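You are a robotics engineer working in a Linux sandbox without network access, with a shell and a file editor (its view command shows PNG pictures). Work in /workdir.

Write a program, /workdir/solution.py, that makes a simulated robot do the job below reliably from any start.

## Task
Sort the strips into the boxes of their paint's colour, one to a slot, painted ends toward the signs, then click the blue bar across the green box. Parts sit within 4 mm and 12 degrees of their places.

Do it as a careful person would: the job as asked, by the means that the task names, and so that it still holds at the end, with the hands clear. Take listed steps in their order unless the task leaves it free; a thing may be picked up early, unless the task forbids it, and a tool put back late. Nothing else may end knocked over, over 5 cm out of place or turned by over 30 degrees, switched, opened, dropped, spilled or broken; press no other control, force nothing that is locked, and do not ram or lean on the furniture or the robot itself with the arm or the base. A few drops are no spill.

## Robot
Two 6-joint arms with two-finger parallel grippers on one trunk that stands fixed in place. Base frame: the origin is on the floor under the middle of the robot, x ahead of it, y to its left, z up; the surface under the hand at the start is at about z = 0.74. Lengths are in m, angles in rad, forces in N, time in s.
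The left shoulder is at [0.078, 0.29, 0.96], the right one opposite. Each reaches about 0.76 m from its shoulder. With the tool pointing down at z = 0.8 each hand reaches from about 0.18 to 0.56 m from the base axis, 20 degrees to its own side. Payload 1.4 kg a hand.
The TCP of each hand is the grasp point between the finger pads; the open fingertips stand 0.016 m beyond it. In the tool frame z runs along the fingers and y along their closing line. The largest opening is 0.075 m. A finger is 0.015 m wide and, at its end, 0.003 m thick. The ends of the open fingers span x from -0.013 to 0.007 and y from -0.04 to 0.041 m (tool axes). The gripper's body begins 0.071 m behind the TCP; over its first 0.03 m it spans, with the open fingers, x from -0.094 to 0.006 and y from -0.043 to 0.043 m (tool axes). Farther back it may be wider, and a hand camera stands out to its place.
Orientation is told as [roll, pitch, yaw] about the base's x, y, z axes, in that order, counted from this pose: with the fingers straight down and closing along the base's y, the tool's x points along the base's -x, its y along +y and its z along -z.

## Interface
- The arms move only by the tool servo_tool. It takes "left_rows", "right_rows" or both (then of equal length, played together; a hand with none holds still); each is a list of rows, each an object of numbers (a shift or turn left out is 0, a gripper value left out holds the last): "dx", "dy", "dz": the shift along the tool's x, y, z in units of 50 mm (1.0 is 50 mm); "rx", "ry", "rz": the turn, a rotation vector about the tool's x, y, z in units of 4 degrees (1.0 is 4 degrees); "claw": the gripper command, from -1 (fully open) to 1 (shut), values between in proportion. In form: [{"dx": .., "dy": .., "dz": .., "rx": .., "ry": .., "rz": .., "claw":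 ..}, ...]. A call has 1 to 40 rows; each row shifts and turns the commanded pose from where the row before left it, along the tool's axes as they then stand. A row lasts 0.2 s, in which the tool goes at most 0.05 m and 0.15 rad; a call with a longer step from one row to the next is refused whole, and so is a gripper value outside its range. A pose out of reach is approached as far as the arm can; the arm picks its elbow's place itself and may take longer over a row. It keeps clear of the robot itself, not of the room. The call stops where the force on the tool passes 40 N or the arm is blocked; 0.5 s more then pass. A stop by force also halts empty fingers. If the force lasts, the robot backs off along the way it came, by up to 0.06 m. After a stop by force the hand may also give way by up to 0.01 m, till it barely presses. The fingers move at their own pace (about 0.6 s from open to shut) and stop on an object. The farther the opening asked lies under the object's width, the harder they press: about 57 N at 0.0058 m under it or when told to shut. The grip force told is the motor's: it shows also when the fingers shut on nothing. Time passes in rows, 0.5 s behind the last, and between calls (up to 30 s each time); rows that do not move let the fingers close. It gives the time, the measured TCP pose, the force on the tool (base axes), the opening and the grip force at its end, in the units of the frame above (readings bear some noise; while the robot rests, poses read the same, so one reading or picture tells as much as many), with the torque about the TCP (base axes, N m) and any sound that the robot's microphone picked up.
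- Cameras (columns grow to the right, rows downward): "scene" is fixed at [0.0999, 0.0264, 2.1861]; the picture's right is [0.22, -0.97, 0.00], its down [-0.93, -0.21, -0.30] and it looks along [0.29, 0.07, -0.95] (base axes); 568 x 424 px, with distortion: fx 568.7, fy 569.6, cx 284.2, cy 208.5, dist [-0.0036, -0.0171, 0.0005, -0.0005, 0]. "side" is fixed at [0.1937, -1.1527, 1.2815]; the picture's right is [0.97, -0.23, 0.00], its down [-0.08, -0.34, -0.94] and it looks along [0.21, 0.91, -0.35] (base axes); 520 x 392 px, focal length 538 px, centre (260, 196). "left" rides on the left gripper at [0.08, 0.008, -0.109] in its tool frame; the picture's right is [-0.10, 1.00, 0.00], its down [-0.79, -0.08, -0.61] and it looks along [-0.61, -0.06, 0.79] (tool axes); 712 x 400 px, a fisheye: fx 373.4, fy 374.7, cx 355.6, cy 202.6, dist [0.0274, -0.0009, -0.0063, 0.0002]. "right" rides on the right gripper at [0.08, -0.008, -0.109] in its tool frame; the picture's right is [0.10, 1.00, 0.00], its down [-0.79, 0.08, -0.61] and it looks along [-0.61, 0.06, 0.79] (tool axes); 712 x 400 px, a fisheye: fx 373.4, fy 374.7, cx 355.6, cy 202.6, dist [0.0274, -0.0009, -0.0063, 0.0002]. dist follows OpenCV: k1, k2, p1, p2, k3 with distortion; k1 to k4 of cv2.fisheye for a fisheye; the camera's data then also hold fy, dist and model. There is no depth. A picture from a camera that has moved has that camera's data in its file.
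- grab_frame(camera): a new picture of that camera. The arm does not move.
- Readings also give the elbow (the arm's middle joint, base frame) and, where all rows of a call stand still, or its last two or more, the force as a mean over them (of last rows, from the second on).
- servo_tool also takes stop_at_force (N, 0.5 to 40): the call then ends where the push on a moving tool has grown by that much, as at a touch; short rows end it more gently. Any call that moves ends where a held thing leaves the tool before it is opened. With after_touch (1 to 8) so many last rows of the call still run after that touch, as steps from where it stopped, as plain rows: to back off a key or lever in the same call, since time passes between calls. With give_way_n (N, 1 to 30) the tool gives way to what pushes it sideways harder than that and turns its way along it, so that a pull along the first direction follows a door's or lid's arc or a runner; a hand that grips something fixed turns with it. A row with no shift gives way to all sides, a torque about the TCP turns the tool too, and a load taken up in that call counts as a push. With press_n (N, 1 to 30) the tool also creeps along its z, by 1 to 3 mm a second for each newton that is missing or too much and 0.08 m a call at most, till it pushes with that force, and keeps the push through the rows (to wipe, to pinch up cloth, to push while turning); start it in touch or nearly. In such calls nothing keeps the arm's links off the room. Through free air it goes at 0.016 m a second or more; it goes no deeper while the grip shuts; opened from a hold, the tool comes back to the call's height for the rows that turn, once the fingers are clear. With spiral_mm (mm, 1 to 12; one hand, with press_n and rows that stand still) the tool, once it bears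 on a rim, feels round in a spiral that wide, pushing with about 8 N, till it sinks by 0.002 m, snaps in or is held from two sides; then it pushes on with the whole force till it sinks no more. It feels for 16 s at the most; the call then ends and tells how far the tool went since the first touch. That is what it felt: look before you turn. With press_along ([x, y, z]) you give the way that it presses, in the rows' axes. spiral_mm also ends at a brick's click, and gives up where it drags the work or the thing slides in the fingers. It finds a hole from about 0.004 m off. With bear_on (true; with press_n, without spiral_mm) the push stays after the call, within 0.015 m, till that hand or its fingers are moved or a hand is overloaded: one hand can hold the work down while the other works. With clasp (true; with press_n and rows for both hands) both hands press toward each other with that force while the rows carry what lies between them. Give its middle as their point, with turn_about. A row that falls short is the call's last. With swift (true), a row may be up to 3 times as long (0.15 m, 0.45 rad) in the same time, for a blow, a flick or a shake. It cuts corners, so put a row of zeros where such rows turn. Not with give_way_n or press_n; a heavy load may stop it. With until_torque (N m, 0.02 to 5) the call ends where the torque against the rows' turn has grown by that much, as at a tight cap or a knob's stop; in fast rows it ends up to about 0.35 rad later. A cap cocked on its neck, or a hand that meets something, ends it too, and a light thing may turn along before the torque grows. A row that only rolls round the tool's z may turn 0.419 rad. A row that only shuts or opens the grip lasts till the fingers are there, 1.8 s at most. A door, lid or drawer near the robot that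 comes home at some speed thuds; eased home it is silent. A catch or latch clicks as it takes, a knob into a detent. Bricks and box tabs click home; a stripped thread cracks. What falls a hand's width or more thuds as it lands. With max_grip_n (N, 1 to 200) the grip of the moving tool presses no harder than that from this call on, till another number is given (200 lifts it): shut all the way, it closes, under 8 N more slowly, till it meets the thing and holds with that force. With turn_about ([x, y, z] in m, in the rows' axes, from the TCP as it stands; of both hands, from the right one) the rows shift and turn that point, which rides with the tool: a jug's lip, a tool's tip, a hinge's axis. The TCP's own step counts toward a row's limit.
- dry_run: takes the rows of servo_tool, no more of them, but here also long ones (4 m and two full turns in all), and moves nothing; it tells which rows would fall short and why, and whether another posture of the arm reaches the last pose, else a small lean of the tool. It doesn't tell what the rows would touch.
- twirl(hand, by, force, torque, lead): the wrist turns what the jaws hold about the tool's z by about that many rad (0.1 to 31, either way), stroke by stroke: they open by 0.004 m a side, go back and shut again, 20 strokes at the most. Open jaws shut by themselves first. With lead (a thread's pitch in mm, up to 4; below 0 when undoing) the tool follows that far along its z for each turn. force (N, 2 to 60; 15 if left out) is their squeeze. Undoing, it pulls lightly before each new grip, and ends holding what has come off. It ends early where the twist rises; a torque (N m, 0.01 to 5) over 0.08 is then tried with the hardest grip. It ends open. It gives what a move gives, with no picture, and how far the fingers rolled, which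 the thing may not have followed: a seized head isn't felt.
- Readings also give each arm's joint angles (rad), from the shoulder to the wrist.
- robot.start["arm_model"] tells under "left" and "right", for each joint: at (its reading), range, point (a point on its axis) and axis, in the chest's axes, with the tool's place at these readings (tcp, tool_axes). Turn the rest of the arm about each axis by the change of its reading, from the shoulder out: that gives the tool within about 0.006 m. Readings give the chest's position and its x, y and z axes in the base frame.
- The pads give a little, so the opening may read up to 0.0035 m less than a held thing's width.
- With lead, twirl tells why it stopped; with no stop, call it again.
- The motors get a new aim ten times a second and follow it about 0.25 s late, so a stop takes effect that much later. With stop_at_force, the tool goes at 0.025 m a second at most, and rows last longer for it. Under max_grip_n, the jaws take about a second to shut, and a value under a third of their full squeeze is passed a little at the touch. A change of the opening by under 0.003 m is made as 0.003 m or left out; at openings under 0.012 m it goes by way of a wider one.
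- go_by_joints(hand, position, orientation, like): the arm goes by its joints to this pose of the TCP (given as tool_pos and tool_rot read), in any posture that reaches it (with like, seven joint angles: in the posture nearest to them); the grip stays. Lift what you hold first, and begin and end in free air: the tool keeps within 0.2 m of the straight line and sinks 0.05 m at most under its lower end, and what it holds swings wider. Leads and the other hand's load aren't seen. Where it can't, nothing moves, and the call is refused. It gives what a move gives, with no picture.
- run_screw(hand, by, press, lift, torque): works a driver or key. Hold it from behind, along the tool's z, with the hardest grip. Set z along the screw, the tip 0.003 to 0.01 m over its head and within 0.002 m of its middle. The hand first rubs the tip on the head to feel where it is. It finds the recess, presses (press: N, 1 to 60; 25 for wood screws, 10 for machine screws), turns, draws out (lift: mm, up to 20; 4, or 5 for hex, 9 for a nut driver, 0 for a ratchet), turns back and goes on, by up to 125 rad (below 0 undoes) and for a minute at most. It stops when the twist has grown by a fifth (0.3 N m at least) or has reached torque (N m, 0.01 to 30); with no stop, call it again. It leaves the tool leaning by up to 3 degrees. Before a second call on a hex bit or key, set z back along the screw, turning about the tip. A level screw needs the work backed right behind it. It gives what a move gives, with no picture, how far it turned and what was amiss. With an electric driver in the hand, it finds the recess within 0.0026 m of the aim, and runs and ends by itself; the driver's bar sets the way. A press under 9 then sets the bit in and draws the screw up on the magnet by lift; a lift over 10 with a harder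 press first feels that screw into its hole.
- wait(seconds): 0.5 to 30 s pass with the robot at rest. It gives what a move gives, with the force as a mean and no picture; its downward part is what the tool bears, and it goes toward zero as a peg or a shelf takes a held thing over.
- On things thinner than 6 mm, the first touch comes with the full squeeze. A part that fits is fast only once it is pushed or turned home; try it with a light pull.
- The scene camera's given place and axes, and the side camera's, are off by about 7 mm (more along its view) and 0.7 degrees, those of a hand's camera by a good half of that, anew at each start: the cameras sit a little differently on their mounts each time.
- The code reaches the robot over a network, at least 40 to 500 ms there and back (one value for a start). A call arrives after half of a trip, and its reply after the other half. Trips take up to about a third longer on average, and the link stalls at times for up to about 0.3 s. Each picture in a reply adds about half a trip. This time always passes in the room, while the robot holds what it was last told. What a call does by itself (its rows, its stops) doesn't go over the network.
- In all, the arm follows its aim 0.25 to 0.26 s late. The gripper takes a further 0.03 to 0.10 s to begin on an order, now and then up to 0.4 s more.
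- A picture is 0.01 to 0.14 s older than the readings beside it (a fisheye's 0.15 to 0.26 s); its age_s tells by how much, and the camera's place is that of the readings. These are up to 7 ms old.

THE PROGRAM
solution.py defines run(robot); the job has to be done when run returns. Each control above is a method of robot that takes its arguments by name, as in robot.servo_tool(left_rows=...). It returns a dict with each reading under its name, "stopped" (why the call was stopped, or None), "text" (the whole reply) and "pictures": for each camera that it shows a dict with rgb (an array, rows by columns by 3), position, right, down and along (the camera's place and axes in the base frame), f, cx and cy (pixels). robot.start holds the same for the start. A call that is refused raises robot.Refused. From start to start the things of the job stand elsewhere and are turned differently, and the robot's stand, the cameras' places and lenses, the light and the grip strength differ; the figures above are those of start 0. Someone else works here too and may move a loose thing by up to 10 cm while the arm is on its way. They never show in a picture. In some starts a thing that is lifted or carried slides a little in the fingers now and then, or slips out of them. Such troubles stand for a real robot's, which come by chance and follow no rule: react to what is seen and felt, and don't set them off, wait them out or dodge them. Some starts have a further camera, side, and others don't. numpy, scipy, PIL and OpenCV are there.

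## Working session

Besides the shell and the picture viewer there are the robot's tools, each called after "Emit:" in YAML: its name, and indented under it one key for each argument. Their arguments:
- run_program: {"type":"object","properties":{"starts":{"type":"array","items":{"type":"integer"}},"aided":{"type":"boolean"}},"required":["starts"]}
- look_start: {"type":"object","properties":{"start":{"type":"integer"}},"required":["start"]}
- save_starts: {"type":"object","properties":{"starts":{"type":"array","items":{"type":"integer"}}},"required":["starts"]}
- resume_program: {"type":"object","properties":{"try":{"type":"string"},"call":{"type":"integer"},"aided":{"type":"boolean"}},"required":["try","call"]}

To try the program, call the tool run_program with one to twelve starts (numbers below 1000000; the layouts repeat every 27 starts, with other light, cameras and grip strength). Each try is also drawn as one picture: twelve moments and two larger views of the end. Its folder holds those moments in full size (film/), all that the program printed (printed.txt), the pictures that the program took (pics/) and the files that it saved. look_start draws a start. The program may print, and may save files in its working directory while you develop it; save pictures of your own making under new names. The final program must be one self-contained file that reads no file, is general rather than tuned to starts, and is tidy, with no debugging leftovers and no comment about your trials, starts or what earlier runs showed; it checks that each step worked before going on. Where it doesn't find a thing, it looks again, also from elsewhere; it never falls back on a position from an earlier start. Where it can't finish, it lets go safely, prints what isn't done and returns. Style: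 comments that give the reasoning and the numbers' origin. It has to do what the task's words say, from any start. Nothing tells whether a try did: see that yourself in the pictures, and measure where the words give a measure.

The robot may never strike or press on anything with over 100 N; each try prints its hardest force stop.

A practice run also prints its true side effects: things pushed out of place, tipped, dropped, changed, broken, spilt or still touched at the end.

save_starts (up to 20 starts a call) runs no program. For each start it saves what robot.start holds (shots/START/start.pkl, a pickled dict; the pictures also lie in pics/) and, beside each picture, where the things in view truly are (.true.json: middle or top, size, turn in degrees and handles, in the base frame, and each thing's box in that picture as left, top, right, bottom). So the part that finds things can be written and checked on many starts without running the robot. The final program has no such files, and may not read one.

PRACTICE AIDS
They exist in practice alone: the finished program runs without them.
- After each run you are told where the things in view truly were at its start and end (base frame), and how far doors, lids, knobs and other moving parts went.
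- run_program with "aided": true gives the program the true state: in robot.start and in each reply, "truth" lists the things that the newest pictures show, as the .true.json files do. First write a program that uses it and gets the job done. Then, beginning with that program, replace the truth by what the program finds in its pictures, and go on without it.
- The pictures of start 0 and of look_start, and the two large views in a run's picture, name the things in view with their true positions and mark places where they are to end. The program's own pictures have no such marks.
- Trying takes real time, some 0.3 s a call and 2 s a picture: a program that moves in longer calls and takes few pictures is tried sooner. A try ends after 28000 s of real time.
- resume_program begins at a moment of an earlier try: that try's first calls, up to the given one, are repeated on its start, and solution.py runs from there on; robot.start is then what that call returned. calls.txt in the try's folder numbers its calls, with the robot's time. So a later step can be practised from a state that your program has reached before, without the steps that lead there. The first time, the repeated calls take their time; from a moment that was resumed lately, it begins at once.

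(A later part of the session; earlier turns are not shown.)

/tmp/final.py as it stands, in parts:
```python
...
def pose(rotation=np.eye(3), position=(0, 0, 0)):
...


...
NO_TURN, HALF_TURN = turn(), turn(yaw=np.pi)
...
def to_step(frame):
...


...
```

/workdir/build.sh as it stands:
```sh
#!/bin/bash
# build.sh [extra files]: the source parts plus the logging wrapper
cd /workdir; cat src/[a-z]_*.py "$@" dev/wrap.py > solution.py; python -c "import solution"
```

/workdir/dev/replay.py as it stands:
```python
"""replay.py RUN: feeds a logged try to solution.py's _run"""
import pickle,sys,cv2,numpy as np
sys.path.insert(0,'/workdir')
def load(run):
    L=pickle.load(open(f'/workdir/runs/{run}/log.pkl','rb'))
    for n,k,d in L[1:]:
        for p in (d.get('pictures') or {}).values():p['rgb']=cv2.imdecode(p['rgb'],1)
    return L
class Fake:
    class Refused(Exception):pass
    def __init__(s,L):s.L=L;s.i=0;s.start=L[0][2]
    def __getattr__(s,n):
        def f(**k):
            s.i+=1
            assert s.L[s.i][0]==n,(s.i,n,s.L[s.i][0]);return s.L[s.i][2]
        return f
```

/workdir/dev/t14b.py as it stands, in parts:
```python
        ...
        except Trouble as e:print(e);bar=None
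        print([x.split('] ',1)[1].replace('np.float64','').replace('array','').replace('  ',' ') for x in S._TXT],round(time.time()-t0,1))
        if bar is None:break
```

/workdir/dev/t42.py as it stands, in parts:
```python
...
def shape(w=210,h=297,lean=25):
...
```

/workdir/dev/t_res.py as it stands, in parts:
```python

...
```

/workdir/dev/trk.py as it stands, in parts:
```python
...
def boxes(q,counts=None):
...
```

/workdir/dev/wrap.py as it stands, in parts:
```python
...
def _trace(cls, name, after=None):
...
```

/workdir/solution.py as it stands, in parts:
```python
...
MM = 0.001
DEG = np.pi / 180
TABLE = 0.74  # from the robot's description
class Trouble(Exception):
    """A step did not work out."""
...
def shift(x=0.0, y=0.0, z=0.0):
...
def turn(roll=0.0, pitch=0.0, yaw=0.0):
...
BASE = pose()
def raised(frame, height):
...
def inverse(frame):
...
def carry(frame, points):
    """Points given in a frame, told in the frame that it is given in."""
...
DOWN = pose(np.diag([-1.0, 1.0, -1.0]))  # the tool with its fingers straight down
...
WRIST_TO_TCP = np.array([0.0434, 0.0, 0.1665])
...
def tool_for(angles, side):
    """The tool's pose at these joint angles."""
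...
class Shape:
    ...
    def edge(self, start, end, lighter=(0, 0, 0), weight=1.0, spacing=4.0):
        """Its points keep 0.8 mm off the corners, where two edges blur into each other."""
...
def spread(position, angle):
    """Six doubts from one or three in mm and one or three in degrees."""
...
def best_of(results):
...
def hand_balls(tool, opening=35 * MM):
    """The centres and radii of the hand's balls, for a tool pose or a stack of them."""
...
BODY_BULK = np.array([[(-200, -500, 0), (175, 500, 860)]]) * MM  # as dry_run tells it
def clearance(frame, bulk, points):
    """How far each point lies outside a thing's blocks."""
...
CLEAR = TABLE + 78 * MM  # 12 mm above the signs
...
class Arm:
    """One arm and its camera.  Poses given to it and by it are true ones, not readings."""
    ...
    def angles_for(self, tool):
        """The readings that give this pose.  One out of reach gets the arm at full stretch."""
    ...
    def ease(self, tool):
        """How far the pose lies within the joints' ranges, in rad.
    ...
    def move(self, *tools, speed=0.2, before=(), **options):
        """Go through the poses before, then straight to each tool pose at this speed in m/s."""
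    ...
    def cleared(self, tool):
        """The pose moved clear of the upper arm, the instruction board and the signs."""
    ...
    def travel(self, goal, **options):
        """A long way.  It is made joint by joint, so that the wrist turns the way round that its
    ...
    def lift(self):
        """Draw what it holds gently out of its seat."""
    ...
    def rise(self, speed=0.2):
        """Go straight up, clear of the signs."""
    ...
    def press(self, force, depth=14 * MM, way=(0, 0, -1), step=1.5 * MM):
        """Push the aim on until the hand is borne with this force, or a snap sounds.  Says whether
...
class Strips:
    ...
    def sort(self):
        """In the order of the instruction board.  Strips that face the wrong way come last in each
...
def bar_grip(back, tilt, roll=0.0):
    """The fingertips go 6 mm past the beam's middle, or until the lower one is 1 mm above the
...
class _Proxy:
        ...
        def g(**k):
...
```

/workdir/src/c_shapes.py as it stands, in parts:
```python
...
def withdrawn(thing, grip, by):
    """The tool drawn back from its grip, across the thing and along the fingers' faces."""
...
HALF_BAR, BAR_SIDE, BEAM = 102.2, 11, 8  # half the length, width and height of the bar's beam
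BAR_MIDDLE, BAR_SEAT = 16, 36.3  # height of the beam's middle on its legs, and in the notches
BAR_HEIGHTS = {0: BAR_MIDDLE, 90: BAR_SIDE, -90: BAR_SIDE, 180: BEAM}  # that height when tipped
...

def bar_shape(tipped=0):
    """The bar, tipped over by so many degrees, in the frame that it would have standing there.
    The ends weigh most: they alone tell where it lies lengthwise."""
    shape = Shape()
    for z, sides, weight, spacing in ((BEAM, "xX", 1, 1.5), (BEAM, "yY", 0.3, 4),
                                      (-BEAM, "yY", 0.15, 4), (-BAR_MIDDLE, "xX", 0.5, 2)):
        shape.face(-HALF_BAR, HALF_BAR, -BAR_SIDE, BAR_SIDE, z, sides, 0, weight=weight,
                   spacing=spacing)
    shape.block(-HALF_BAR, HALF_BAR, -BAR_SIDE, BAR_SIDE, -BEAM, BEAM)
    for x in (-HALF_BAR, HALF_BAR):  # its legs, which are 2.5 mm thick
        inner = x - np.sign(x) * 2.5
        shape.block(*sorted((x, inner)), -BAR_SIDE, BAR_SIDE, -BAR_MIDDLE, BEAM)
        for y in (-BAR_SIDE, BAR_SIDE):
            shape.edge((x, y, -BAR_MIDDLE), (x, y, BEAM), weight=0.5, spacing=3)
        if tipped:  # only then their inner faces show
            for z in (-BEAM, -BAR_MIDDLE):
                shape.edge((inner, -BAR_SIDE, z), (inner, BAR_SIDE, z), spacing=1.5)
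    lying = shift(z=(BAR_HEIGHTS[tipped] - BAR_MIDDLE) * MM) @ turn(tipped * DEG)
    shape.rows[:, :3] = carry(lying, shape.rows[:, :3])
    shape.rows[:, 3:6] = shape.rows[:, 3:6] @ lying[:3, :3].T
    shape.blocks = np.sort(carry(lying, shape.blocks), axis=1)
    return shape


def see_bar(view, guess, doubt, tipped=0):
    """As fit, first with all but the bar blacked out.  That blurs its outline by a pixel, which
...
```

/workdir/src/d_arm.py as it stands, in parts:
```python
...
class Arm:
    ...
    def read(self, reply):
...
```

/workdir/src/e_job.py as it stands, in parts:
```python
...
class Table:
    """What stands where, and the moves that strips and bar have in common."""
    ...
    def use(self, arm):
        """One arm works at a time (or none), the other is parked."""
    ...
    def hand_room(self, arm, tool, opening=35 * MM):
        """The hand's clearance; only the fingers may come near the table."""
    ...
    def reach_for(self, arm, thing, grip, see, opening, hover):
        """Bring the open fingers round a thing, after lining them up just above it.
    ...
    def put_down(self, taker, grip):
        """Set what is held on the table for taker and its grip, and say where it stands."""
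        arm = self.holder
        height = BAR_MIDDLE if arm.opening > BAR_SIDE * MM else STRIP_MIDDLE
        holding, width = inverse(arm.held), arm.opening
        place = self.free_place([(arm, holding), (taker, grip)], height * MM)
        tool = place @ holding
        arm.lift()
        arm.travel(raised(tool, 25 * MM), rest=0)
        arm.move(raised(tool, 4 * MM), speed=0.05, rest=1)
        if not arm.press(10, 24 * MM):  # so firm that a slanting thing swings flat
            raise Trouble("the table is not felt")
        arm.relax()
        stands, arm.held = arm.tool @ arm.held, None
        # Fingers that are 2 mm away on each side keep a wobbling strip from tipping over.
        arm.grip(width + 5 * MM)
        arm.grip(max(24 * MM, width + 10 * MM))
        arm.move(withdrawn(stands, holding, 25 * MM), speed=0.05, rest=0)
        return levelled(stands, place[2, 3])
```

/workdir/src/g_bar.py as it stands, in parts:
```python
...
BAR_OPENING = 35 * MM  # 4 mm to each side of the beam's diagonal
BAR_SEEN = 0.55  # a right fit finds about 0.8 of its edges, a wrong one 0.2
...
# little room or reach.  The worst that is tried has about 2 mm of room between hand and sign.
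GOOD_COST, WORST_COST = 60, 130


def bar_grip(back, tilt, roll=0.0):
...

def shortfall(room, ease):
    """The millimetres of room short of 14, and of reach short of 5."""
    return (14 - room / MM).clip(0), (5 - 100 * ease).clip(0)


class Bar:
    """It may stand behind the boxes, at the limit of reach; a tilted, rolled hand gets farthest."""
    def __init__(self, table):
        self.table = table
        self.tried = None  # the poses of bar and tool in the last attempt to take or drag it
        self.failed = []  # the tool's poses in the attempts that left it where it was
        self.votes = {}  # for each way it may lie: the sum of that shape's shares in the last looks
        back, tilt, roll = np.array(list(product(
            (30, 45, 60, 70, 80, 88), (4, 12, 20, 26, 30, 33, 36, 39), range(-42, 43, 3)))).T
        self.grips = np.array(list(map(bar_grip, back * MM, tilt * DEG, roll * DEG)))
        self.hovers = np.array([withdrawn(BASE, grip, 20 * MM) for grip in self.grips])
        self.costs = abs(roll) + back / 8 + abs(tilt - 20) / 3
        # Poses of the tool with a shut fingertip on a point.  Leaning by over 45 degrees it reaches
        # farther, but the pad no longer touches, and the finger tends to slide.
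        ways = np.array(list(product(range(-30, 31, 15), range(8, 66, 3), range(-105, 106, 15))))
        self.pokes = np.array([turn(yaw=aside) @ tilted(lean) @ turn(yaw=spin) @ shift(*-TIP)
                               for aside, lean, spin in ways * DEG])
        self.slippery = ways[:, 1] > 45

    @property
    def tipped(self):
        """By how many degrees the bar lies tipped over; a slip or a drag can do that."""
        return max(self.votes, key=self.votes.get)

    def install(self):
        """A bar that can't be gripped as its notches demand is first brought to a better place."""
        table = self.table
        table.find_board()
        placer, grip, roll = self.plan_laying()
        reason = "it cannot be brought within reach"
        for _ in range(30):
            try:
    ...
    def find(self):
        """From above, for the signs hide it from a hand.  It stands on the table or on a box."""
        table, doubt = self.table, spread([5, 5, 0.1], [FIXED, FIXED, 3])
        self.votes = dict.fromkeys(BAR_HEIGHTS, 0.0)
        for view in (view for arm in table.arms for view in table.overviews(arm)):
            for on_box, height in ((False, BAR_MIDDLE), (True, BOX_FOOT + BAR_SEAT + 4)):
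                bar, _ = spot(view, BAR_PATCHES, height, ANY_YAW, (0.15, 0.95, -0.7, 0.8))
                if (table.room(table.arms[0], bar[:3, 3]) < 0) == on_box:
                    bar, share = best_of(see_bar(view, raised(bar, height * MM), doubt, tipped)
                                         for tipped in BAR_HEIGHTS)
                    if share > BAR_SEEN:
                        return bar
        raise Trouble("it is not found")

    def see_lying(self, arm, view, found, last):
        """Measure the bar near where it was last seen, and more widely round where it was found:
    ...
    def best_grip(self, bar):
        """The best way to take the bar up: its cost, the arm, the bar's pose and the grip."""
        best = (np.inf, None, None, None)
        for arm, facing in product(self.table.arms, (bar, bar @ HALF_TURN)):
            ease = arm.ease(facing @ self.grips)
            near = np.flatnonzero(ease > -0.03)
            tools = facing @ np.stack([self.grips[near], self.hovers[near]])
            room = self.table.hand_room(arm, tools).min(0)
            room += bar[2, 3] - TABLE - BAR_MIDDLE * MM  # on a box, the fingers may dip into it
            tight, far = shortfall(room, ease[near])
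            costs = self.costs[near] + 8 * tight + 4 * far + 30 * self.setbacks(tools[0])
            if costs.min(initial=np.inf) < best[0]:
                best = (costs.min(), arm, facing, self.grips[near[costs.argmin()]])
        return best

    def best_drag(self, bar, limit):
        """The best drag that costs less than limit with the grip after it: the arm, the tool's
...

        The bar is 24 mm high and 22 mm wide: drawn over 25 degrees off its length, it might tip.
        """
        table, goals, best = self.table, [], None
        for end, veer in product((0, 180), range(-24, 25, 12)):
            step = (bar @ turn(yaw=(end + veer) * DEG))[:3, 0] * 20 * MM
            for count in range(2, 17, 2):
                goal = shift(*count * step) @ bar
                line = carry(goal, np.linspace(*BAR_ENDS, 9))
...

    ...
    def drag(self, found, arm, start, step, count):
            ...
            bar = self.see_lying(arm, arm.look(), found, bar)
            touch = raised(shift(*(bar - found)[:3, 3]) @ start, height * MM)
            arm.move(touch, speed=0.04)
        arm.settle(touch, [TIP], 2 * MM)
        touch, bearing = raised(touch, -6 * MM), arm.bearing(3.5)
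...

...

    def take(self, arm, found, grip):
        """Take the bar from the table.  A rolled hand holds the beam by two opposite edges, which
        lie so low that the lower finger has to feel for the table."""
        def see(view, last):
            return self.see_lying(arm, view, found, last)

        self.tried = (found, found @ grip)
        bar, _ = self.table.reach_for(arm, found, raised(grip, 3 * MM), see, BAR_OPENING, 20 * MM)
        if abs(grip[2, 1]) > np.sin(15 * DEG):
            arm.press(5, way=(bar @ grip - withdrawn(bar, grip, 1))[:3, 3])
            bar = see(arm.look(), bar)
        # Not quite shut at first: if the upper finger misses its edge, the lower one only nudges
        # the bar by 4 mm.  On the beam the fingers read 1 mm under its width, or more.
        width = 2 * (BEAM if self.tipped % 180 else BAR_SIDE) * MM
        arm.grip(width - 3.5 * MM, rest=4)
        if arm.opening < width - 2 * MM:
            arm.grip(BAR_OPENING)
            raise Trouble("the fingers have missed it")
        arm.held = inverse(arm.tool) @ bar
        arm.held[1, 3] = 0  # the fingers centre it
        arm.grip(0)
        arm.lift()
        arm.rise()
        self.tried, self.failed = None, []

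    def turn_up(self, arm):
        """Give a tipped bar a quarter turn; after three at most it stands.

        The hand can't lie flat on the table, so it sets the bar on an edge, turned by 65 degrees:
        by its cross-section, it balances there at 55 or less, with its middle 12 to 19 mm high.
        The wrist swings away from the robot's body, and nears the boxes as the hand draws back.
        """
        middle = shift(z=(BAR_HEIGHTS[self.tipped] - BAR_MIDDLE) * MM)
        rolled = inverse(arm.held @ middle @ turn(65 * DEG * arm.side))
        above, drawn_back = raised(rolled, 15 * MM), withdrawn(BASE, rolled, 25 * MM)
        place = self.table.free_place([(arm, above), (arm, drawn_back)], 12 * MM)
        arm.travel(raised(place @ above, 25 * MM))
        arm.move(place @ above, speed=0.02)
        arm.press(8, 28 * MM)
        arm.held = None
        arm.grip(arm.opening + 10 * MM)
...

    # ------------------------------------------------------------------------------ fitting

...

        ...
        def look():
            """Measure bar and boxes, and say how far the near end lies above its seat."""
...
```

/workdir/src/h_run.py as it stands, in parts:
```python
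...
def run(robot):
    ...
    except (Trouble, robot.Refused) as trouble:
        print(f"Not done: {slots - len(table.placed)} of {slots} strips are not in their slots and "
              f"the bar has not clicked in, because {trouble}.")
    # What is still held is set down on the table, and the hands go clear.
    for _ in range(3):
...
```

View /workdir/v/a.png

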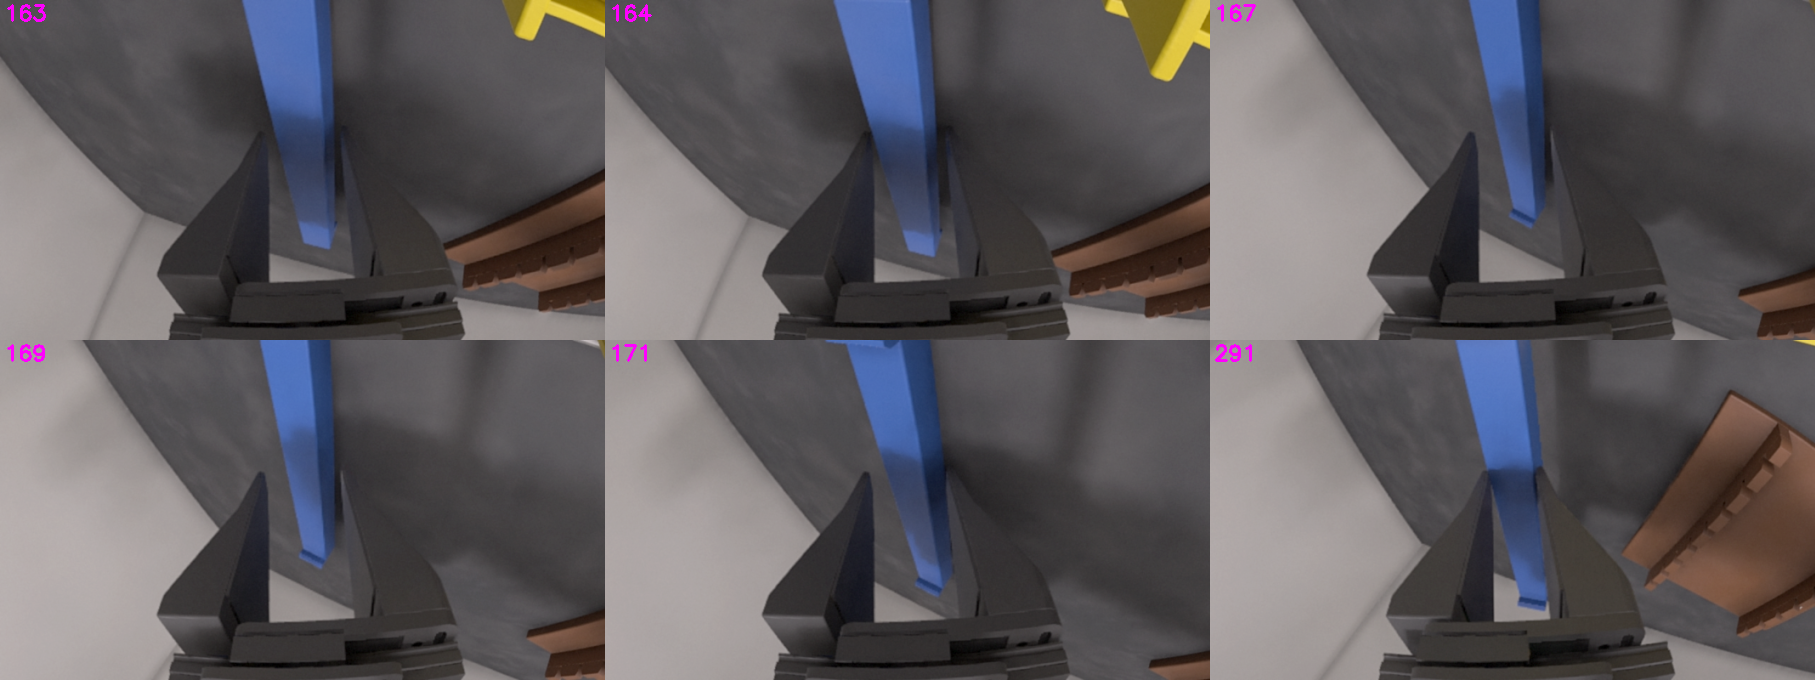

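```bash
cd /workdir && cat dev/ov.py | head -20; cat > dev/t_ho.py <<'E'
import sys,pickle;sys.path+=['/workdir','/workdir/dev']
from solution import *
class R: pass
r=R(); r.start=pickle.load(open('runs/042_start543/log.pkl','rb'))[0][2]
arms=[Arm(r,'left'),Arm(r,'right')]
def gap(a,b,o=45*MM):
    c,ra=hand_balls(a,o);d,rb=hand_balls(b,o)
    return (np.linalg.norm(c[:,None]-d[None],axis=-1)-ra[:,None]-rb[None]).min()
for angle in (90,180,270):
    res=[]
    for x,z,pitch in product(np.arange(0.32,0.5,0.03),np.arange(0.86,1.1,0.04),(-30,-15,0,15,30)):
        base=shift(x,0,z)@turn(pitch=pitch*DEG)
        m=[];g=[];low=[]
        t=base@turn(angle/2*DEG)@bar_grip(-35*MM,20*DEG)
        for back,tilt in product((30,88),(4,20,39)):
            a=base@turn(-angle/2*DEG)@bar_grip(back*MM,tilt*DEG)
            m.append(min(arms[0].ease(a),arms[0].ease(a@shift(z=-.08)),arms[1].ease(t),arms[1].ease(t@shift(z=-.08))))
            g.append(gap(a,t))
            for u in (a,t,a@shift(z=-.08)):
                c,ra=hand_balls(u); low.append(min((clearance(BASE,BODY_BULK,c)-ra).min(),(c[:,2]-ra).min()-CLEAR+0.02))
        res.append((round(min(m),2),round(min(g)*1000),round(min(low)*1000),round(x,2),round(z,2),pitch))
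    res=[q for q in res if q[2]>15]
    res.sort(reverse=True);print(angle,res[:6]); print('  flat',[q for q in res if q[5]==0 and q[4]<0.92][:8])
E
./build.sh; python dev/t_ho.py | sed 's/np.float64//g'
```

```text
"""overlays of logged fits"""
import sys;sys.path+=['/workdir','/workdir/dev']
from replay import *;from tools import sheet
from solution import *
_C={}
def data(run):
    if run not in _C:
        L=load(run);_C[run]=([list(d['pictures'].values())[0] for n,k,d in L[1:] if d.get('pictures')],pickle.load(open(f'/workdir/runs/{run}/fits.pkl','rb')))
    return _C[run]
def view_of(run,f):
    v=View(data(run)[0][f['pic']-1],f['camera']);v.blind=np.unpackbits(f['blind'])[:v.blind.size].reshape(v.blind.shape)>0;v.screens=f['screens'];return v
def draw(v,items,box=None,s=2,label='',img=None):
    im=(255*(np.clip(v.rgb if img is None else img,0,255)[...,::-1]/255.)**.75).astype(np.uint8);box=box or (0,0,im.shape[1],im.shape[0])
    im=cv2.resize(im[box[1]:box[3],box[0]:box[2]],None,fx=s,fy=s,interpolation=cv2.INTER_CUBIC)
    for shape,frame,col in items:
        for p in v.pixels(frame,shape.seen(v,frame)[:,:3]):
            q=((p-box[:2]+.5)*s-.5);cv2.circle(im,(int(round(q[0])),int(round(q[1]))),1,col,-1)
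    cv2.putText(im,label,(4,18),0,.6,(255,0,255),2);return im
def bar_fits(run):return [f for f in data(run)[1] if f['rows']==len(bar_shape().rows)]
if __name__=='__main__':
90 [((0.54), 11, 149, (0.35), (1.06), -15), ((0.54), 11, 149, (0.32), (1.06), -15), ((0.54), 11, 132, (0.35), (0.98), 0), ((0.54), 11, 36, (0.41), (0.86), 15), ((0.53), 11, 132, (0.38), (0.98), 0), ((0.53), 11, 121, (0.47), (1.02), -15)]
  flat [((0.47), 11, 72, (0.47), (0.9), 0), ((0.4), 11, 57, (0.44), (0.9), 0), ((0.37), 11, 44, (0.47), (0.86), 0), ((0.34), 11, 52, (0.41), (0.9), 0), ((0.3), 11, 52, (0.38), (0.9), 0), ((0.29), 11, 22, (0.44), (0.86), 0), ((0.27), 11, 52, (0.35), (0.9), 0), ((0.26), 11, 47, (0.32), (0.9), 0)]
180 [((0.14), 42, 225, (0.32), (1.1), 15), ((0.14), 42, 196, (0.32), (1.1), 0), ((0.14), 42, 186, (0.32), (1.06), 15), ((0.13), 42, 233, (0.35), (1.1), 15), ((0.13), 42, 196, (0.35), (1.1), 0), ((0.13), 42, 194, (0.35), (1.06), 15)]
  flat [((-0.65), 42, 19, (0.47), (0.9), 0), ((-0.84), 42, 18, (0.44), (0.9), 0)]
270 [((-0.82), 11, 107, (0.47), (1.1), 30), ((-0.9), 11, 107, (0.44), (1.1), 30), ((-0.97), 11, 107, (0.41), (1.1), 30), ((-0.97), 11, 67, (0.47), (1.06), 30), ((-1.03), 11, 89, (0.47), (1.1), 15), ((-1.06), 11, 91, (0.38), (1.1), 30)]
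  flat []
```

```bash
cd /workdir && python - <<'E'
s=open('dev/t_ho.py').read()
s=s[:s.index('for angle in')]+'''
def hand(arm,x,z,ahead,back,tilt):
    return shift(x,0,z)@turn(pitch=-ahead*DEG)@turn(yaw=-arm.side*np.pi/2)@bar_grip(back*MM,tilt*DEG)
for sign in (1,-1):
  for tb,tt in ((60,20),(60,30),(70,30),(45,30)):
    res=[]
    for x,z,mid in product(np.arange(0.36,0.56,0.03),np.arange(0.86,1.02,0.02),(15,25,35,45,55)):
        m=[];g=[];low=[]
        t=hand(arms[1],x,z,mid+45*sign,tb,tt)
        for back,tilt in product((30,88),(4,20,39)):
            a=hand(arms[0],x,z,mid-45*sign,back,tilt)
            m.append(min(arms[0].ease(a),arms[0].ease(a@shift(z=-.06)),arms[1].ease(t),arms[1].ease(t@shift(z=-.06))))
            g.append(gap(a,t))
            for u in (a,t,a@shift(z=-.06),t@shift(z=-.06)):
                c,ra=hand_balls(u); low.append(min((clearance(BASE,BODY_BULK,c)-ra).min(),(c[:,2]-ra).min()-CLEAR+0.02))
        res.append((round(min(m),2),round(min(g)*1000),round(min(low)*1000),round(x,2),round(z,2),mid))
    res=[q for q in res if q[2]>15]
    res.sort(reverse=True);print(sign,tb,tt,res[:5]); print('  low',[q for q in res if q[4]<0.89][:5])
'''
open('dev/t_ho2.py','w').write(s)
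E
python dev/t_ho2.py | sed 's/np.float64//g; s/[()]//g'
```

```text
1 60 20 [-0.25, 28, 28, 0.36, 0.9, 35, -0.29, 28, 58, 0.36, 0.96, 45, -0.34, 28, 44, 0.39, 0.94, 45, -0.35, 28, 38, 0.36, 0.94, 45, -0.36, 28, 34, 0.45, 0.92, 45]
  low [-0.38, 28, 26, 0.42, 0.88, 35, -0.39, 28, 25, 0.39, 0.88, 35, -0.41, 28, 33, 0.48, 0.88, 45, -0.46, 28, 19, 0.36, 0.86, 25, -0.47, 28, 22, 0.45, 0.86, 35]
1 60 30 [-0.25, 32, 28, 0.36, 0.9, 35, -0.3, 32, 57, 0.36, 0.96, 45, -0.38, 32, 46, 0.42, 0.94, 45, -0.38, 32, 27, 0.42, 0.88, 35, -0.39, 32, 24, 0.39, 0.88, 35]
  low [-0.38, 32, 27, 0.42, 0.88, 35, -0.39, 32, 24, 0.39, 0.88, 35, -0.46, 32, 19, 0.36, 0.86, 25, -0.47, 32, 28, 0.45, 0.86, 35, -0.5, 32, 39, 0.39, 0.86, 25]
1 70 30 [-0.25, 33, 28, 0.36, 0.9, 35, -0.34, 33, 57, 0.36, 0.96, 45, -0.38, 33, 27, 0.42, 0.88, 35, -0.39, 33, 24, 0.39, 0.88, 35, -0.4, 33, 46, 0.42, 0.94, 45]
  low [-0.38, 33, 27, 0.42, 0.88, 35, -0.39, 33, 24, 0.39, 0.88, 35, -0.46, 33, 19, 0.36, 0.86, 25, -0.47, 33, 28, 0.45, 0.86, 35, -0.5, 33, 39, 0.39, 0.86, 25]
1 45 30 [-0.25, 26, 28, 0.36, 0.9, 35, -0.29, 26, 57, 0.36, 0.96, 45, -0.37, 26, 40, 0.45, 0.92, 45, -0.38, 26, 46, 0.42, 0.94, 45, -0.38, 26, 27, 0.42, 0.88, 35]
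  low [-0.38, 26, 27, 0.42, 0.88, 35, -0.39, 26, 24, 0.39, 0.88, 35, -0.46, 26, 38, 0.48, 0.88, 45, -0.46, 26, 19, 0.36, 0.86, 25, -0.47, 26, 28, 0.45, 0.86, 35]
-1 60 20 [-0.14, 28, 86, 0.36, 0.96, 35, -0.14, 28, 84, 0.39, 0.98, 45, -0.14, 28, 59, 0.39, 0.92, 35, -0.15, 28, 76, 0.39, 0.94, 35, -0.15, 28, 56, 0.36, 0.9, 25]
  low [-0.18, 28, 38, 0.39, 0.86, 25, -0.19, 28, 53, 0.39, 0.88, 25, -0.19, 28, 38, 0.36, 0.88, 25, -0.28, 28, 43, 0.36, 0.86, 15, -0.29, 28, 49, 0.48, 0.88, 35]
-1 60 30 [-0.06, 32, 84, 0.42, 0.98, 45, -0.06, 32, 40, 0.42, 0.86, 25, -0.07, 32, 106, 0.36, 0.98, 35, -0.07, 32, 104, 0.42, 1.0, 45, -0.07, 32, 66, 0.42, 0.92, 35]
  low [-0.06, 32, 40, 0.42, 0.86, 25, -0.1, 32, 53, 0.39, 0.88, 25, -0.1, 32, 43, 0.36, 0.86, 15, -0.15, 32, 60, 0.42, 0.88, 25, -0.17, 32, 63, 0.36, 0.88, 15]
-1 70 30 [-0.06, 33, 84, 0.42, 0.98, 45, -0.06, 33, 40, 0.42, 0.86, 25, -0.07, 33, 106, 0.36, 0.98, 35, -0.07, 33, 104, 0.42, 1.0, 45, -0.07, 33, 89, 0.45, 0.98, 45]
  low [-0.06, 33, 40, 0.42, 0.86, 25, -0.1, 33, 53, 0.39, 0.88, 25, -0.1, 33, 43, 0.36, 0.86, 15, -0.15, 33, 60, 0.42, 0.88, 25, -0.17, 33, 63, 0.36, 0.88, 15]
-1 45 30 [-0.06, 26, 84, 0.42, 0.98, 45, -0.06, 26, 40, 0.42, 0.86, 25, -0.07, 26, 106, 0.36, 0.98, 35, -0.07, 26, 104, 0.42, 1.0, 45, -0.07, 26, 66, 0.42, 0.92, 35]
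  low [-0.06, 26, 40, 0.42, 0.86, 25, -0.1, 26, 53, 0.39, 0.88, 25, -0.1, 26, 43, 0.36, 0.86, 15, -0.16, 26, 63, 0.36, 0.88, 15, -0.16, 26, 60, 0.42, 0.88, 25]
```

```bash
cd /workdir && python - <<'E'
s=open('dev/t_ho.py').read()
s=s[:s.index('for angle in')]+'''
G=np.array(list(product(np.arange(0.34,0.5,0.04),(-0.06,0,0.06),np.arange(0.88,1.05,0.04),range(-180,180,15),(-30,-15,0,15,30),range(-120,121,15))))
P=np.array([pose()]*len(G));P[:,:3,3]=G[:,:3];P[:,:3,:3]=Rotation.from_euler('xyz',G[:,[5,4,3]]*DEG).as_matrix()
def ok(arm,T):
    e=np.minimum(arm.ease(T),arm.ease(T@shift(z=-.06)))
    return e
def room(T):
    out=[]
    for U in (T,T@shift(z=-.06)):
        c,ra=hand_balls(U); out.append(np.minimum((clearance(BASE,BODY_BULK,c)-ra).min(-1),(c[...,2]-ra).min(-1)-CLEAR+0.02))
    return np.min(out,0)
for back,tilt in ((30,20),(88,36),(30,4)):
  A=P@bar_grip(back*MM,tilt*DEG);ea=ok(arms[0],A);k=np.flatnonzero(ea>0);k=k[room(A[k])>0.02]
  for need in (90,-90,180):
    for name,grip in (('same',bar_grip(-40*MM,20*DEG)),('opp',HALF_TURN@bar_grip(50*MM,25*DEG))):
        T=P[k]@turn(need*DEG)@grip;e=np.minimum(ea[k],ok(arms[1],T));j=np.flatnonzero(e>0)
        j=j[room(T[j])>0.02]
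        wr=(A[k][j]@[-.043,0,-.166,1])[:,1]-(T[j]@[-.043,0,-.166,1])[:,1];j=j[wr>0.15]
        if len(j):
            b=j[e[j].argmax()];lo=j[G[k][j,2]<0.93]
            print(back,tilt,need,name,len(j),round(e[b],2),G[k][b].round(2).tolist(),'gap',round(gap(A[k][b],T[b])*1000), 'low',(round(e[lo].max(),2),G[k][lo[e[lo].argmax()]].round(2).tolist()) if len(lo) else None)
        else: print(back,tilt,need,name,None)
'''
open('dev/t_ho3.py','w').write(s)
E
python dev/t_ho3.py | sed 's/np.float64//g; s/[()]//g'
```

```text
30 20 90 same 5968 1.0 [0.46, 0.0, 1.0, 0.0, -15.0, -45.0] gap 29 low 0.94, [0.46, 0.0, 0.88, 0.0, 0.0, -45.0]
30 20 90 opp 998 0.45 [0.34, 0.0, 0.88, -75.0, -30.0, -30.0] gap 41 low 0.45, [0.34, 0.0, 0.88, -75.0, -30.0, -30.0]
30 20 -90 same 12 0.1 [0.42, -0.06, 0.92, -90.0, 30.0, 90.0] gap 29 low 0.1, [0.42, -0.06, 0.92, -90.0, 30.0, 90.0]
30 20 -90 opp 1530 0.46 [0.34, 0.0, 0.88, -120.0, 15.0, 45.0] gap 41 low 0.46, [0.34, 0.0, 0.88, -120.0, 15.0, 45.0]
30 20 180 same 420 0.43 [0.42, 0.0, 1.04, 0.0, 0.0, -90.0] gap 58 low 0.28, [0.46, 0.0, 0.92, 0.0, 15.0, -90.0]
30 20 180 opp 30 0.09 [0.42, 0.06, 1.0, -150.0, 0.0, 90.0] gap 67 low 0.03, [0.46, -0.06, 0.92, -165.0, 0.0, 90.0]
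88 36 90 same 5492 0.93 [0.46, 0.0, 0.88, -15.0, 15.0, -45.0] gap 45 low 0.93, [0.46, 0.0, 0.88, -15.0, 15.0, -45.0]
88 36 90 opp 1539 0.45 [0.34, 0.0, 0.88, -60.0, 0.0, -45.0] gap 94 low 0.45, [0.34, 0.0, 0.88, -60.0, 0.0, -45.0]
88 36 -90 same 87 0.34 [0.38, -0.06, 0.88, -75.0, 30.0, 90.0] gap 45 low 0.34, [0.38, -0.06, 0.88, -75.0, 30.0, 90.0]
88 36 -90 opp 746 0.35 [0.46, -0.06, 0.88, -120.0, 0.0, 75.0] gap 94 low 0.35, [0.46, -0.06, 0.88, -120.0, 0.0, 75.0]
88 36 180 same 494 0.44 [0.46, -0.06, 1.04, -15.0, 0.0, -90.0] gap 70 low 0.23, [0.46, -0.06, 0.92, 0.0, 15.0, -90.0]
88 36 180 opp 48 0.09 [0.34, 0.0, 1.0, -30.0, 30.0, -105.0] gap 123 low 0.04, [0.46, 0.0, 0.92, -30.0, 30.0, -105.0]
30 4 90 same 5104 0.98 [0.42, -0.06, 1.04, 0.0, -30.0, -45.0] gap 14 low 0.9, [0.46, -0.06, 0.88, 0.0, -15.0, -45.0]
30 4 90 opp 369 0.32 [0.34, 0.06, 0.88, -75.0, -30.0, -15.0] gap 26 low 0.32, [0.34, 0.06, 0.88, -75.0, -30.0, -15.0]
30 4 -90 same None
30 4 -90 opp 2053 0.58 [0.34, -0.06, 0.88, -120.0, 15.0, 60.0] gap 26 low 0.58, [0.34, -0.06, 0.88, -120.0, 15.0, 60.0]
30 4 180 same 237 0.28 [0.38, 0.06, 1.04, 15.0, 0.0, -90.0] gap 46 low 0.22, [0.46, -0.06, 0.92, 0.0, 15.0, -90.0]
30 4 180 opp 178 0.28 [0.38, 0.0, 1.04, -165.0, -30.0, 90.0] gap 53 low 0.11, [0.46, -0.06, 0.92, -180.0, -15.0, 90.0]
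```

```bash
cd /workdir && python - <<'E'
import re
def sub(path, old, new):
    s=open(path).read(); assert s.count(old)==1,(path,old,s.count(old)); open(path,'w').write(s.replace(old,new))
c='src/c_shapes.py'; g='src/g_bar.py'; e='src/e_job.py'; h='src/h_run.py'
sub(c,'''def bar_shape(tipped=0):''','''def lying(tipped):
    """The pose of a bar that is tipped over by so many degrees, told from where it would stand."""
    return shift(z=(BAR_HEIGHTS[tipped] - BAR_MIDDLE) * MM) @ turn(tipped * DEG)


def bar_shape(tipped=0):''')
sub(c,'''    lying = shift(z=(BAR_HEIGHTS[tipped] - BAR_MIDDLE) * MM) @ turn(tipped * DEG)
    shape.rows[:, :3] = carry(lying, shape.rows[:, :3])
    shape.rows[:, 3:6] = shape.rows[:, 3:6] @ lying[:3, :3].T
    shape.blocks = np.sort(carry(lying, shape.blocks), axis=1)
''','''    shape.rows[:, :3] = carry(lying(tipped), shape.rows[:, :3])
    shape.rows[:, 3:6] = carry(turn(tipped * DEG), shape.rows[:, 3:6])
    shape.blocks = np.sort(carry(lying(tipped), shape.blocks), axis=1)
''')
sub(e,'''        tool = place @ holding
        arm.lift()
''','''        tool = place @ holding
        self.use(arm)
        arm.lift()
''')
sub(h,'''        print(f"Not done: {slots - len(table.placed)} of {slots} strips are not in their slots and "
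              f"the bar has not clicked in, because {trouble}.")
''','''        left = slots - len(table.placed)
        sorting = f"sorting {left} of the {slots} strips and " if left else ""
        print(f"Not done: {sorting}clicking the bar in, because {trouble}.")
''')
sub(g,'''GOOD_COST, WORST_COST = 60, 130
''','''GOOD_COST, WORST_COST = 60, 130
LEGS = (BAR_MIDDLE - BEAM) * MM  # upside down, the beam lies lower by so much
''')
sub(g,'''def shortfall(room, ease):''','''def roll_of(grips):
    return np.arcsin(abs(grips[..., 2, 1]))


def shortfall(room, ease):''')
sub(g,'''        self.votes = {}  # for each way it may lie: the sum of that shape's shares in the last looks
''','''        self.believe(0)
''')
sub(g,'''    @property
    def tipped(self):
        """By how many degrees the bar lies tipped over; a slip or a drag can do that."""
        return max(self.votes, key=self.votes.get)
''','''    def believe(self, tipped):
        """Take the bar to lie in this way, until the next looks give their votes."""
        self.votes = {way: 0.01 * (way == tipped) for way in BAR_HEIGHTS}

    @property
    def tipped(self):
        """By how many degrees the bar lies tipped over; a slip or a drag can do that."""
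        return max(self.votes, key=self.votes.get)

    @property
    def upside_down(self):
        return self.tipped == 180

    def catches(self, grips):
        """Whether the upper finger of a rolled hand gets down to the beam.  Upside down, 22 degrees
        leave it 3 mm of the beam's edge."""
        return roll_of(grips) < (22 if self.upside_down else 90) * DEG
''')
sub(g,'''        self.votes = dict.fromkeys(BAR_HEIGHTS, 0.0)
''','''        self.believe(self.tipped)
''')
sub(g,'''            near = np.flatnonzero(ease > -0.03)
''','''            near = np.flatnonzero((ease > -0.03) & self.catches(self.grips))
''')
sub(g,'''        The bar is 24 mm high and 22 mm wide: drawn over 25 degrees off its length, it might tip.
        """
        table, goals, best = self.table, [], None
        for end, veer in product((0, 180), range(-24, 25, 12)):
''','''        The bar is 24 mm high and 22 mm wide: drawn over 25 degrees off its length, it might tip.
        Upside down, it may be drawn in any direction.
        """
        table, goals, best = self.table, [], None
        widest = 84 if self.upside_down else 24
        for end, veer in product((0, 180), range(-widest, widest + 1, 12)):
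''')
sub(g,'''            touch = raised(shift(*(bar - found)[:3, 3]) @ start, height * MM)
''','''            touch = raised(shift(*(bar - found)[:3, 3]) @ start,
                           height * MM - LEGS * self.upside_down)
''')
s=open(g).read()
a=s.index('    def take(self, arm, found, grip):'); b=s.index('    # ------------------------------------------------------------------------------ fitting')
s=s[:a]+'''    def take(self, arm, found, grip):
        """Take the bar from the table.  A rolled hand holds the beam by two opposite edges.  These,
        or a beam that is upside down, lie so low that the fingers have to feel for the table."""
        def see(view, last):
            return self.see_lying(arm, view, found, last)

        self.tried = (found, found @ grip)
        bar, _ = self.table.reach_for(arm, found, raised(grip, 3 * MM), see, BAR_OPENING, 20 * MM)
        if not self.catches(grip):
            raise Trouble("it lies upside down")
        if roll_of(grip) > 15 * DEG or self.upside_down:
            arm.press(5, way=(bar @ grip - withdrawn(bar, grip, 1))[:3, 3])
            bar = see(arm.look(), bar)
        self.shut_on(arm, bar, 2 * (BEAM if self.tipped % 180 else BAR_SIDE) * MM)
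        arm.lift()
        arm.rise()
        self.tried, self.failed = None, []

    def shut_on(self, arm, bar, width):
        """Not quite shut at first: if one finger misses its edge, the other one only nudges the bar
        by 4 mm.  On the beam the fingers read 1 mm under its width, or more."""
        arm.grip(width - 3.5 * MM, rest=4)
        if arm.opening < width - 2 * MM:
            arm.grip(BAR_OPENING)
            raise Trouble("the fingers have missed it")
        arm.held = inverse(arm.tool) @ bar
        arm.held[1, 3] = 0  # the fingers centre it
        arm.grip(0)

    # ------------------------------------------------------------------------------ righting

    def plan_passing(self, giver, taker, held):
        """The bar's pose in the air, and the taker's grip on the half that is free.

        The least of the margins counts: the arms' ease, also when they draw back, the hands' room,
        and how far each wrist keeps to its own side.  Of those beyond 0.3 rad, the lowest is taken.
        """
        turns = np.array([turn(*np.multiply(angles, DEG)) for angles in
                          product(range(0, 360, 15), range(-30, 31, 15), range(0, 360, 15))])
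        grips = bar_grip(-40 * MM, 20 * DEG), HALF_TURN @ bar_grip(50 * MM, 25 * DEG)
        best = (0, None, None)
        for z, x, y, grip in product((0.9, 0.95, 1, 1.05), (0.36, 0.41, 0.46), (0, -0.05, 0.05),
                                     grips):
            bars = shift(x, y, z) @ turns
            merits = np.full(len(bars), 0.3)
            for (arm, holding), back in product(((giver, inverse(held)), (taker, grip)), (0, 0.06)):
                tools = bars @ holding @ shift(z=-back)
                wrists = (tools @ [*-WRIST_TO_TCP, 1])[:, 1] - y
                merits = np.min([merits, arm.ease(tools), 5 * arm.side * wrists], 0)
                bars, tools, merits = (each[merits > best[0]] for each in (bars, tools, merits))
                merits = np.minimum(merits, 10 * self.table.hand_room(arm, tools))
            if merits.max(initial=0) > best[0]:
                best = (merits.max(), bars[merits.argmax()], grip)
        if best[1] is None:
            raise Trouble("it cannot be passed from hand to hand")
        return best[1:]

    def turn_up(self, giver):
        """Pass a tipped bar to the other hand, which takes it from its top.  That is done in the
        air, since a hand can't lie flat on the table."""
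        def see(view, last):
            """The errors of both arms add up here."""
            bar, share = best_of(see_bar(view, last, widen * spread(4, 1.5)) for widen in (1, 3))
            if share < BAR_SEEN:
                raise Trouble("it has moved in the fingers")
            return bar

        table, held = self.table, giver.held @ lying(self.tipped)
        taker = next(arm for arm in table.arms if arm is not giver)
        bar, grip = self.plan_passing(giver, taker, held)
        giver.travel(bar @ inverse(held))
        table.working = taker
        try:
            bar, _ = table.reach_for(taker, giver.tool @ held, grip, see, BAR_OPENING, 40 * MM)
            self.shut_on(taker, bar, 2 * BAR_SIDE * MM)
            giver.held = None
            self.believe(0)
        finally:  # the empty hand draws back, and is the next to be parked
            table.working = empty = giver if taker is table.holder else taker
            empty.grip(BAR_OPENING)
            empty.move(empty.tool @ shift(z=-0.06), speed=0.05, rest=0)

'''+s[b:]
open(g,'w').write(s)
E
cat > dev/t_ho4.py <<'E'
import sys,pickle,time;sys.path+=['/workdir','/workdir/dev']
from solution import *
class R: pass
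r=R(); r.start=pickle.load(open('runs/042_start543/log.pkl','rb'))[0][2]
t=Table(r)
for a in t.arms: t.boxes[a]=shift(0.51,-0.06,TABLE+0.0055)
t.rack={t.arms[0]:shift(0.45,0.3,TABLE),t.arms[1]:shift(0.45,-0.35,TABLE)}
job=Bar(t)
def gap(a,oa,b,ob):
    c,ra=hand_balls(a,oa);d,rb=hand_balls(b,ob)
    return (np.linalg.norm(c[:,None]-d[None],axis=-1)-ra[:,None]-rb[None]).min()
def bargap(a,o,bar):
    c,ra=hand_balls(a,o); return (clearance(bar,np.array([[(-102.2,-11,-16),(102.2,11,8)]])*MM,c)-ra).min()
def way(arm,a,b):
    f,l=arm.angles_for(arm.cleared(a)),arm.angles_for(arm.cleared(b))
    return [arm.cleared(tool_for(q,arm.side)) for q in np.linspace(f,l,30)]
for gi in (0,1):
  giver,taker=t.arms[gi],t.arms[1-gi]
  for tipped in (90,-90,180):
    for back,tilt,roll in ((30,20,0),(88,36,0),(30,4,0),(55,22,20),(30,39,-20)):
        held=inverse(raised(bar_grip(back*MM,tilt*DEG,roll*DEG),-0.008*(tipped==180)))@lying(tipped)
        t0=time.time()
        try: bar,grip=job.plan_passing(giver,taker,held)
        except Trouble: print(giver.name,tipped,back,tilt,roll,'NONE');continue
        dt=time.time()-t0
        A=bar@inverse(held);T=bar@grip
        park=lambda arm:shift(0.25,0.46*arm.side,0.98)@DOWN
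        w1=way(taker,park(taker),raised(withdrawn(bar,grip,.04),.02)); w2=way(giver,A@shift(z=-.06),park(giver))
        print(giver.name,tipped,back,tilt,roll,bar[:3,3],'ease',round(giver.ease(A),2),round(taker.ease(T),2),'gap',round(1000*gap(A,.035,T,.035)),
          'in',round(1000*min(gap(A,.022,u,.035) for u in w1)),round(1000*min(bargap(u,.035,bar) for u in w1)),
          'out',round(1000*min(gap(T,.022,u,.075) for u in w2)),round(1000*min(bargap(u,.075,bar) for u in w2)),'opp' if grip[0,0]>0 else 'same',round(dt,1))
E
./build.sh && python dev/t_ho4.py; awk 'length>100' src/*.py
```

```text
left 90 30 20 0 [0.36 0.   0.9 ] ease 0.42 0.6 gap 37 in 58 46 out 64 50 same 0.2
left 90 88 36 0 [0.36 0.   0.9 ] ease 0.43 0.66 gap 51 in 110 46 out 61 48 same 0.2
left 90 30 4 0 [0.36 0.   0.9 ] ease 0.5 0.72 gap 23 in 50 42 out 57 53 same 0.2
left 90 55 22 20 [0.36 0.   0.9 ] ease 0.59 0.66 gap 36 in 58 46 out 34 52 same 0.2
left 90 30 39 -20 [0.36 0.   0.9 ] ease 0.46 0.76 gap 55 in 74 44 out 71 38 same 0.2
left -90 30 20 0 [0.36 0.   0.9 ] ease 0.52 0.46 gap 49 in 59 41 out 76 30 opp 0.2
left -90 88 36 0 [0.36 0.   0.9 ] ease 0.32 0.41 gap 102 in 124 42 out 130 48 opp 0.2
left -90 30 4 0 [0.36 0.   0.9 ] ease 0.47 0.39 gap 34 in 40 37 out 69 53 opp 0.2
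left -90 55 22 20 [ 0.36 -0.05  0.9 ] ease 0.38 0.62 gap 82 in 96 41 out 110 46 opp 0.3
left -90 30 39 -20 [0.36 0.   0.9 ] ease 0.48 0.65 gap 49 in 70 45 out 68 9 opp 0.2
left 180 30 20 0 [0.46 0.   0.95] ease 0.32 0.33 gap 58 in 69 27 out 91 44 same 0.7
left 180 88 36 0 [0.46 0.   1.  ] ease 0.31 0.33 gap 69 in 107 27 out 126 41 same 0.9
left 180 30 4 0 [ 0.36 -0.05  1.05] ease 0.45 0.45 gap 46 in 72 27 out 73 46 same 0.9
left 180 55 22 20 [ 0.36 -0.05  0.9 ] ease 0.38 0.47 gap 67 in 92 32 out 106 44 same 0.2
left 180 30 39 -20 [ 0.36 -0.05  1.05] ease 0.07 0.22 gap 57 in 68 27 out 33 19 same 1.9
right 90 30 20 0 [0.36 0.   0.9 ] ease 0.41 0.69 gap 49 in 62 44 out 76 26 opp 0.2
right 90 88 36 0 [0.36 0.   0.9 ] ease 0.32 0.41 gap 102 in 124 42 out 130 48 opp 0.2
right 90 30 4 0 [0.36 0.   0.9 ] ease 0.41 0.68 gap 34 in 49 44 out 69 53 opp 0.2
right 90 55 22 20 [0.36 0.   0.9 ] ease 0.41 0.74 gap 43 in 68 46 out 74 45 opp 0.2
right 90 30 39 -20 [0.36 0.05 0.95] ease 0.38 0.6 gap 67 in 87 44 out 100 32 opp 1.2
right -90 30 20 0 [0.36 0.   0.9 ] ease 0.69 0.65 gap 37 in 56 36 out 64 49 same 0.2
right -90 88 36 0 [0.36 0.   0.9 ] ease 0.8 0.51 gap 51 in 93 32 out 61 45 same 0.2
right -90 30 4 0 [0.36 0.   0.9 ] ease 0.73 0.52 gap 23 in 42 35 out 57 50 same 0.2
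right -90 55 22 20 [0.36 0.   0.9 ] ease 0.52 0.36 gap 58 in 86 32 out 78 46 same 0.2
right -90 30 39 -20 [0.36 0.   0.9 ] ease 0.85 0.47 gap 33 in 55 37 out 32 35 same 0.2
right 180 30 20 0 [0.46 0.   0.95] ease 0.32 0.33 gap 58 in 69 27 out 91 44 same 0.6
right 180 88 36 0 [0.46 0.   1.  ] ease 0.31 0.33 gap 69 in 107 27 out 126 41 same 1.0
right 180 30 4 0 [ 0.36 -0.05  1.05] ease 0.41 0.45 gap 46 in 72 27 out 59 44 same 0.9
right 180 55 22 20 [0.46 0.05 1.05] ease 0.25 0.32 gap 89 in 103 37 out 133 41 opp 1.4
right 180 30 39 -20 [0.36 0.   0.9 ] ease 0.45 0.35 gap 57 in 66 31 out 105 37 same 0.2
```

```bash
cd /workdir && python - <<'E'
g='src/g_bar.py'
s=open(g).read()
old=s[s.index('        table.working = taker\n'):s.index('    # ------------------------------------------------------------------------------ fitting')]
new='''        table.working = empty = taker
        try:
            bar, _ = table.reach_for(taker, giver.tool @ held, grip, see, BAR_OPENING, 40 * MM)
            self.shut_on(taker, bar, 2 * BAR_SIDE * MM)
            self.believe(0)
            table.working = empty = giver
        finally:  # one hand lets go and draws back; it is the next to be parked
            empty.held = None
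            empty.grip(BAR_OPENING)
            empty.move(empty.tool @ shift(z=-0.06), speed=0.05, rest=0)

'''
open(g,'w').write(s.replace(old,new))
import pickle
L=pickle.load(open('runs/045_start557/log.pkl','rb'));n=0
for i,(nm,k,d) in enumerate(L):
    if i and d.get('pictures'):
        n+=1
        if n in(159,165): print(n,i,d['time'])
E
cat >> dev/wrap.py <<'E'
_trace(Bar, 'plan_passing', lambda s, r, a: (r[0][:3, 3] * 1000, s.tipped))
_trace(Bar, 'shut_on', lambda s, r, a: (a[0].name, a[0].opening * 1000, to_step(inverse(a[0].held))[:3] * 1000, a[0].force))
E
./build.sh dev/t_res.py; grep -n ' 763\.' runs/045_start557/calls.txt
```

```text
588:588 763.4 s servo_tool
589:589 763.5 s grab_frameTraceback (most recent call last):
  File "<stdin>", line 22, in <module>
KeyError: 'time'
```

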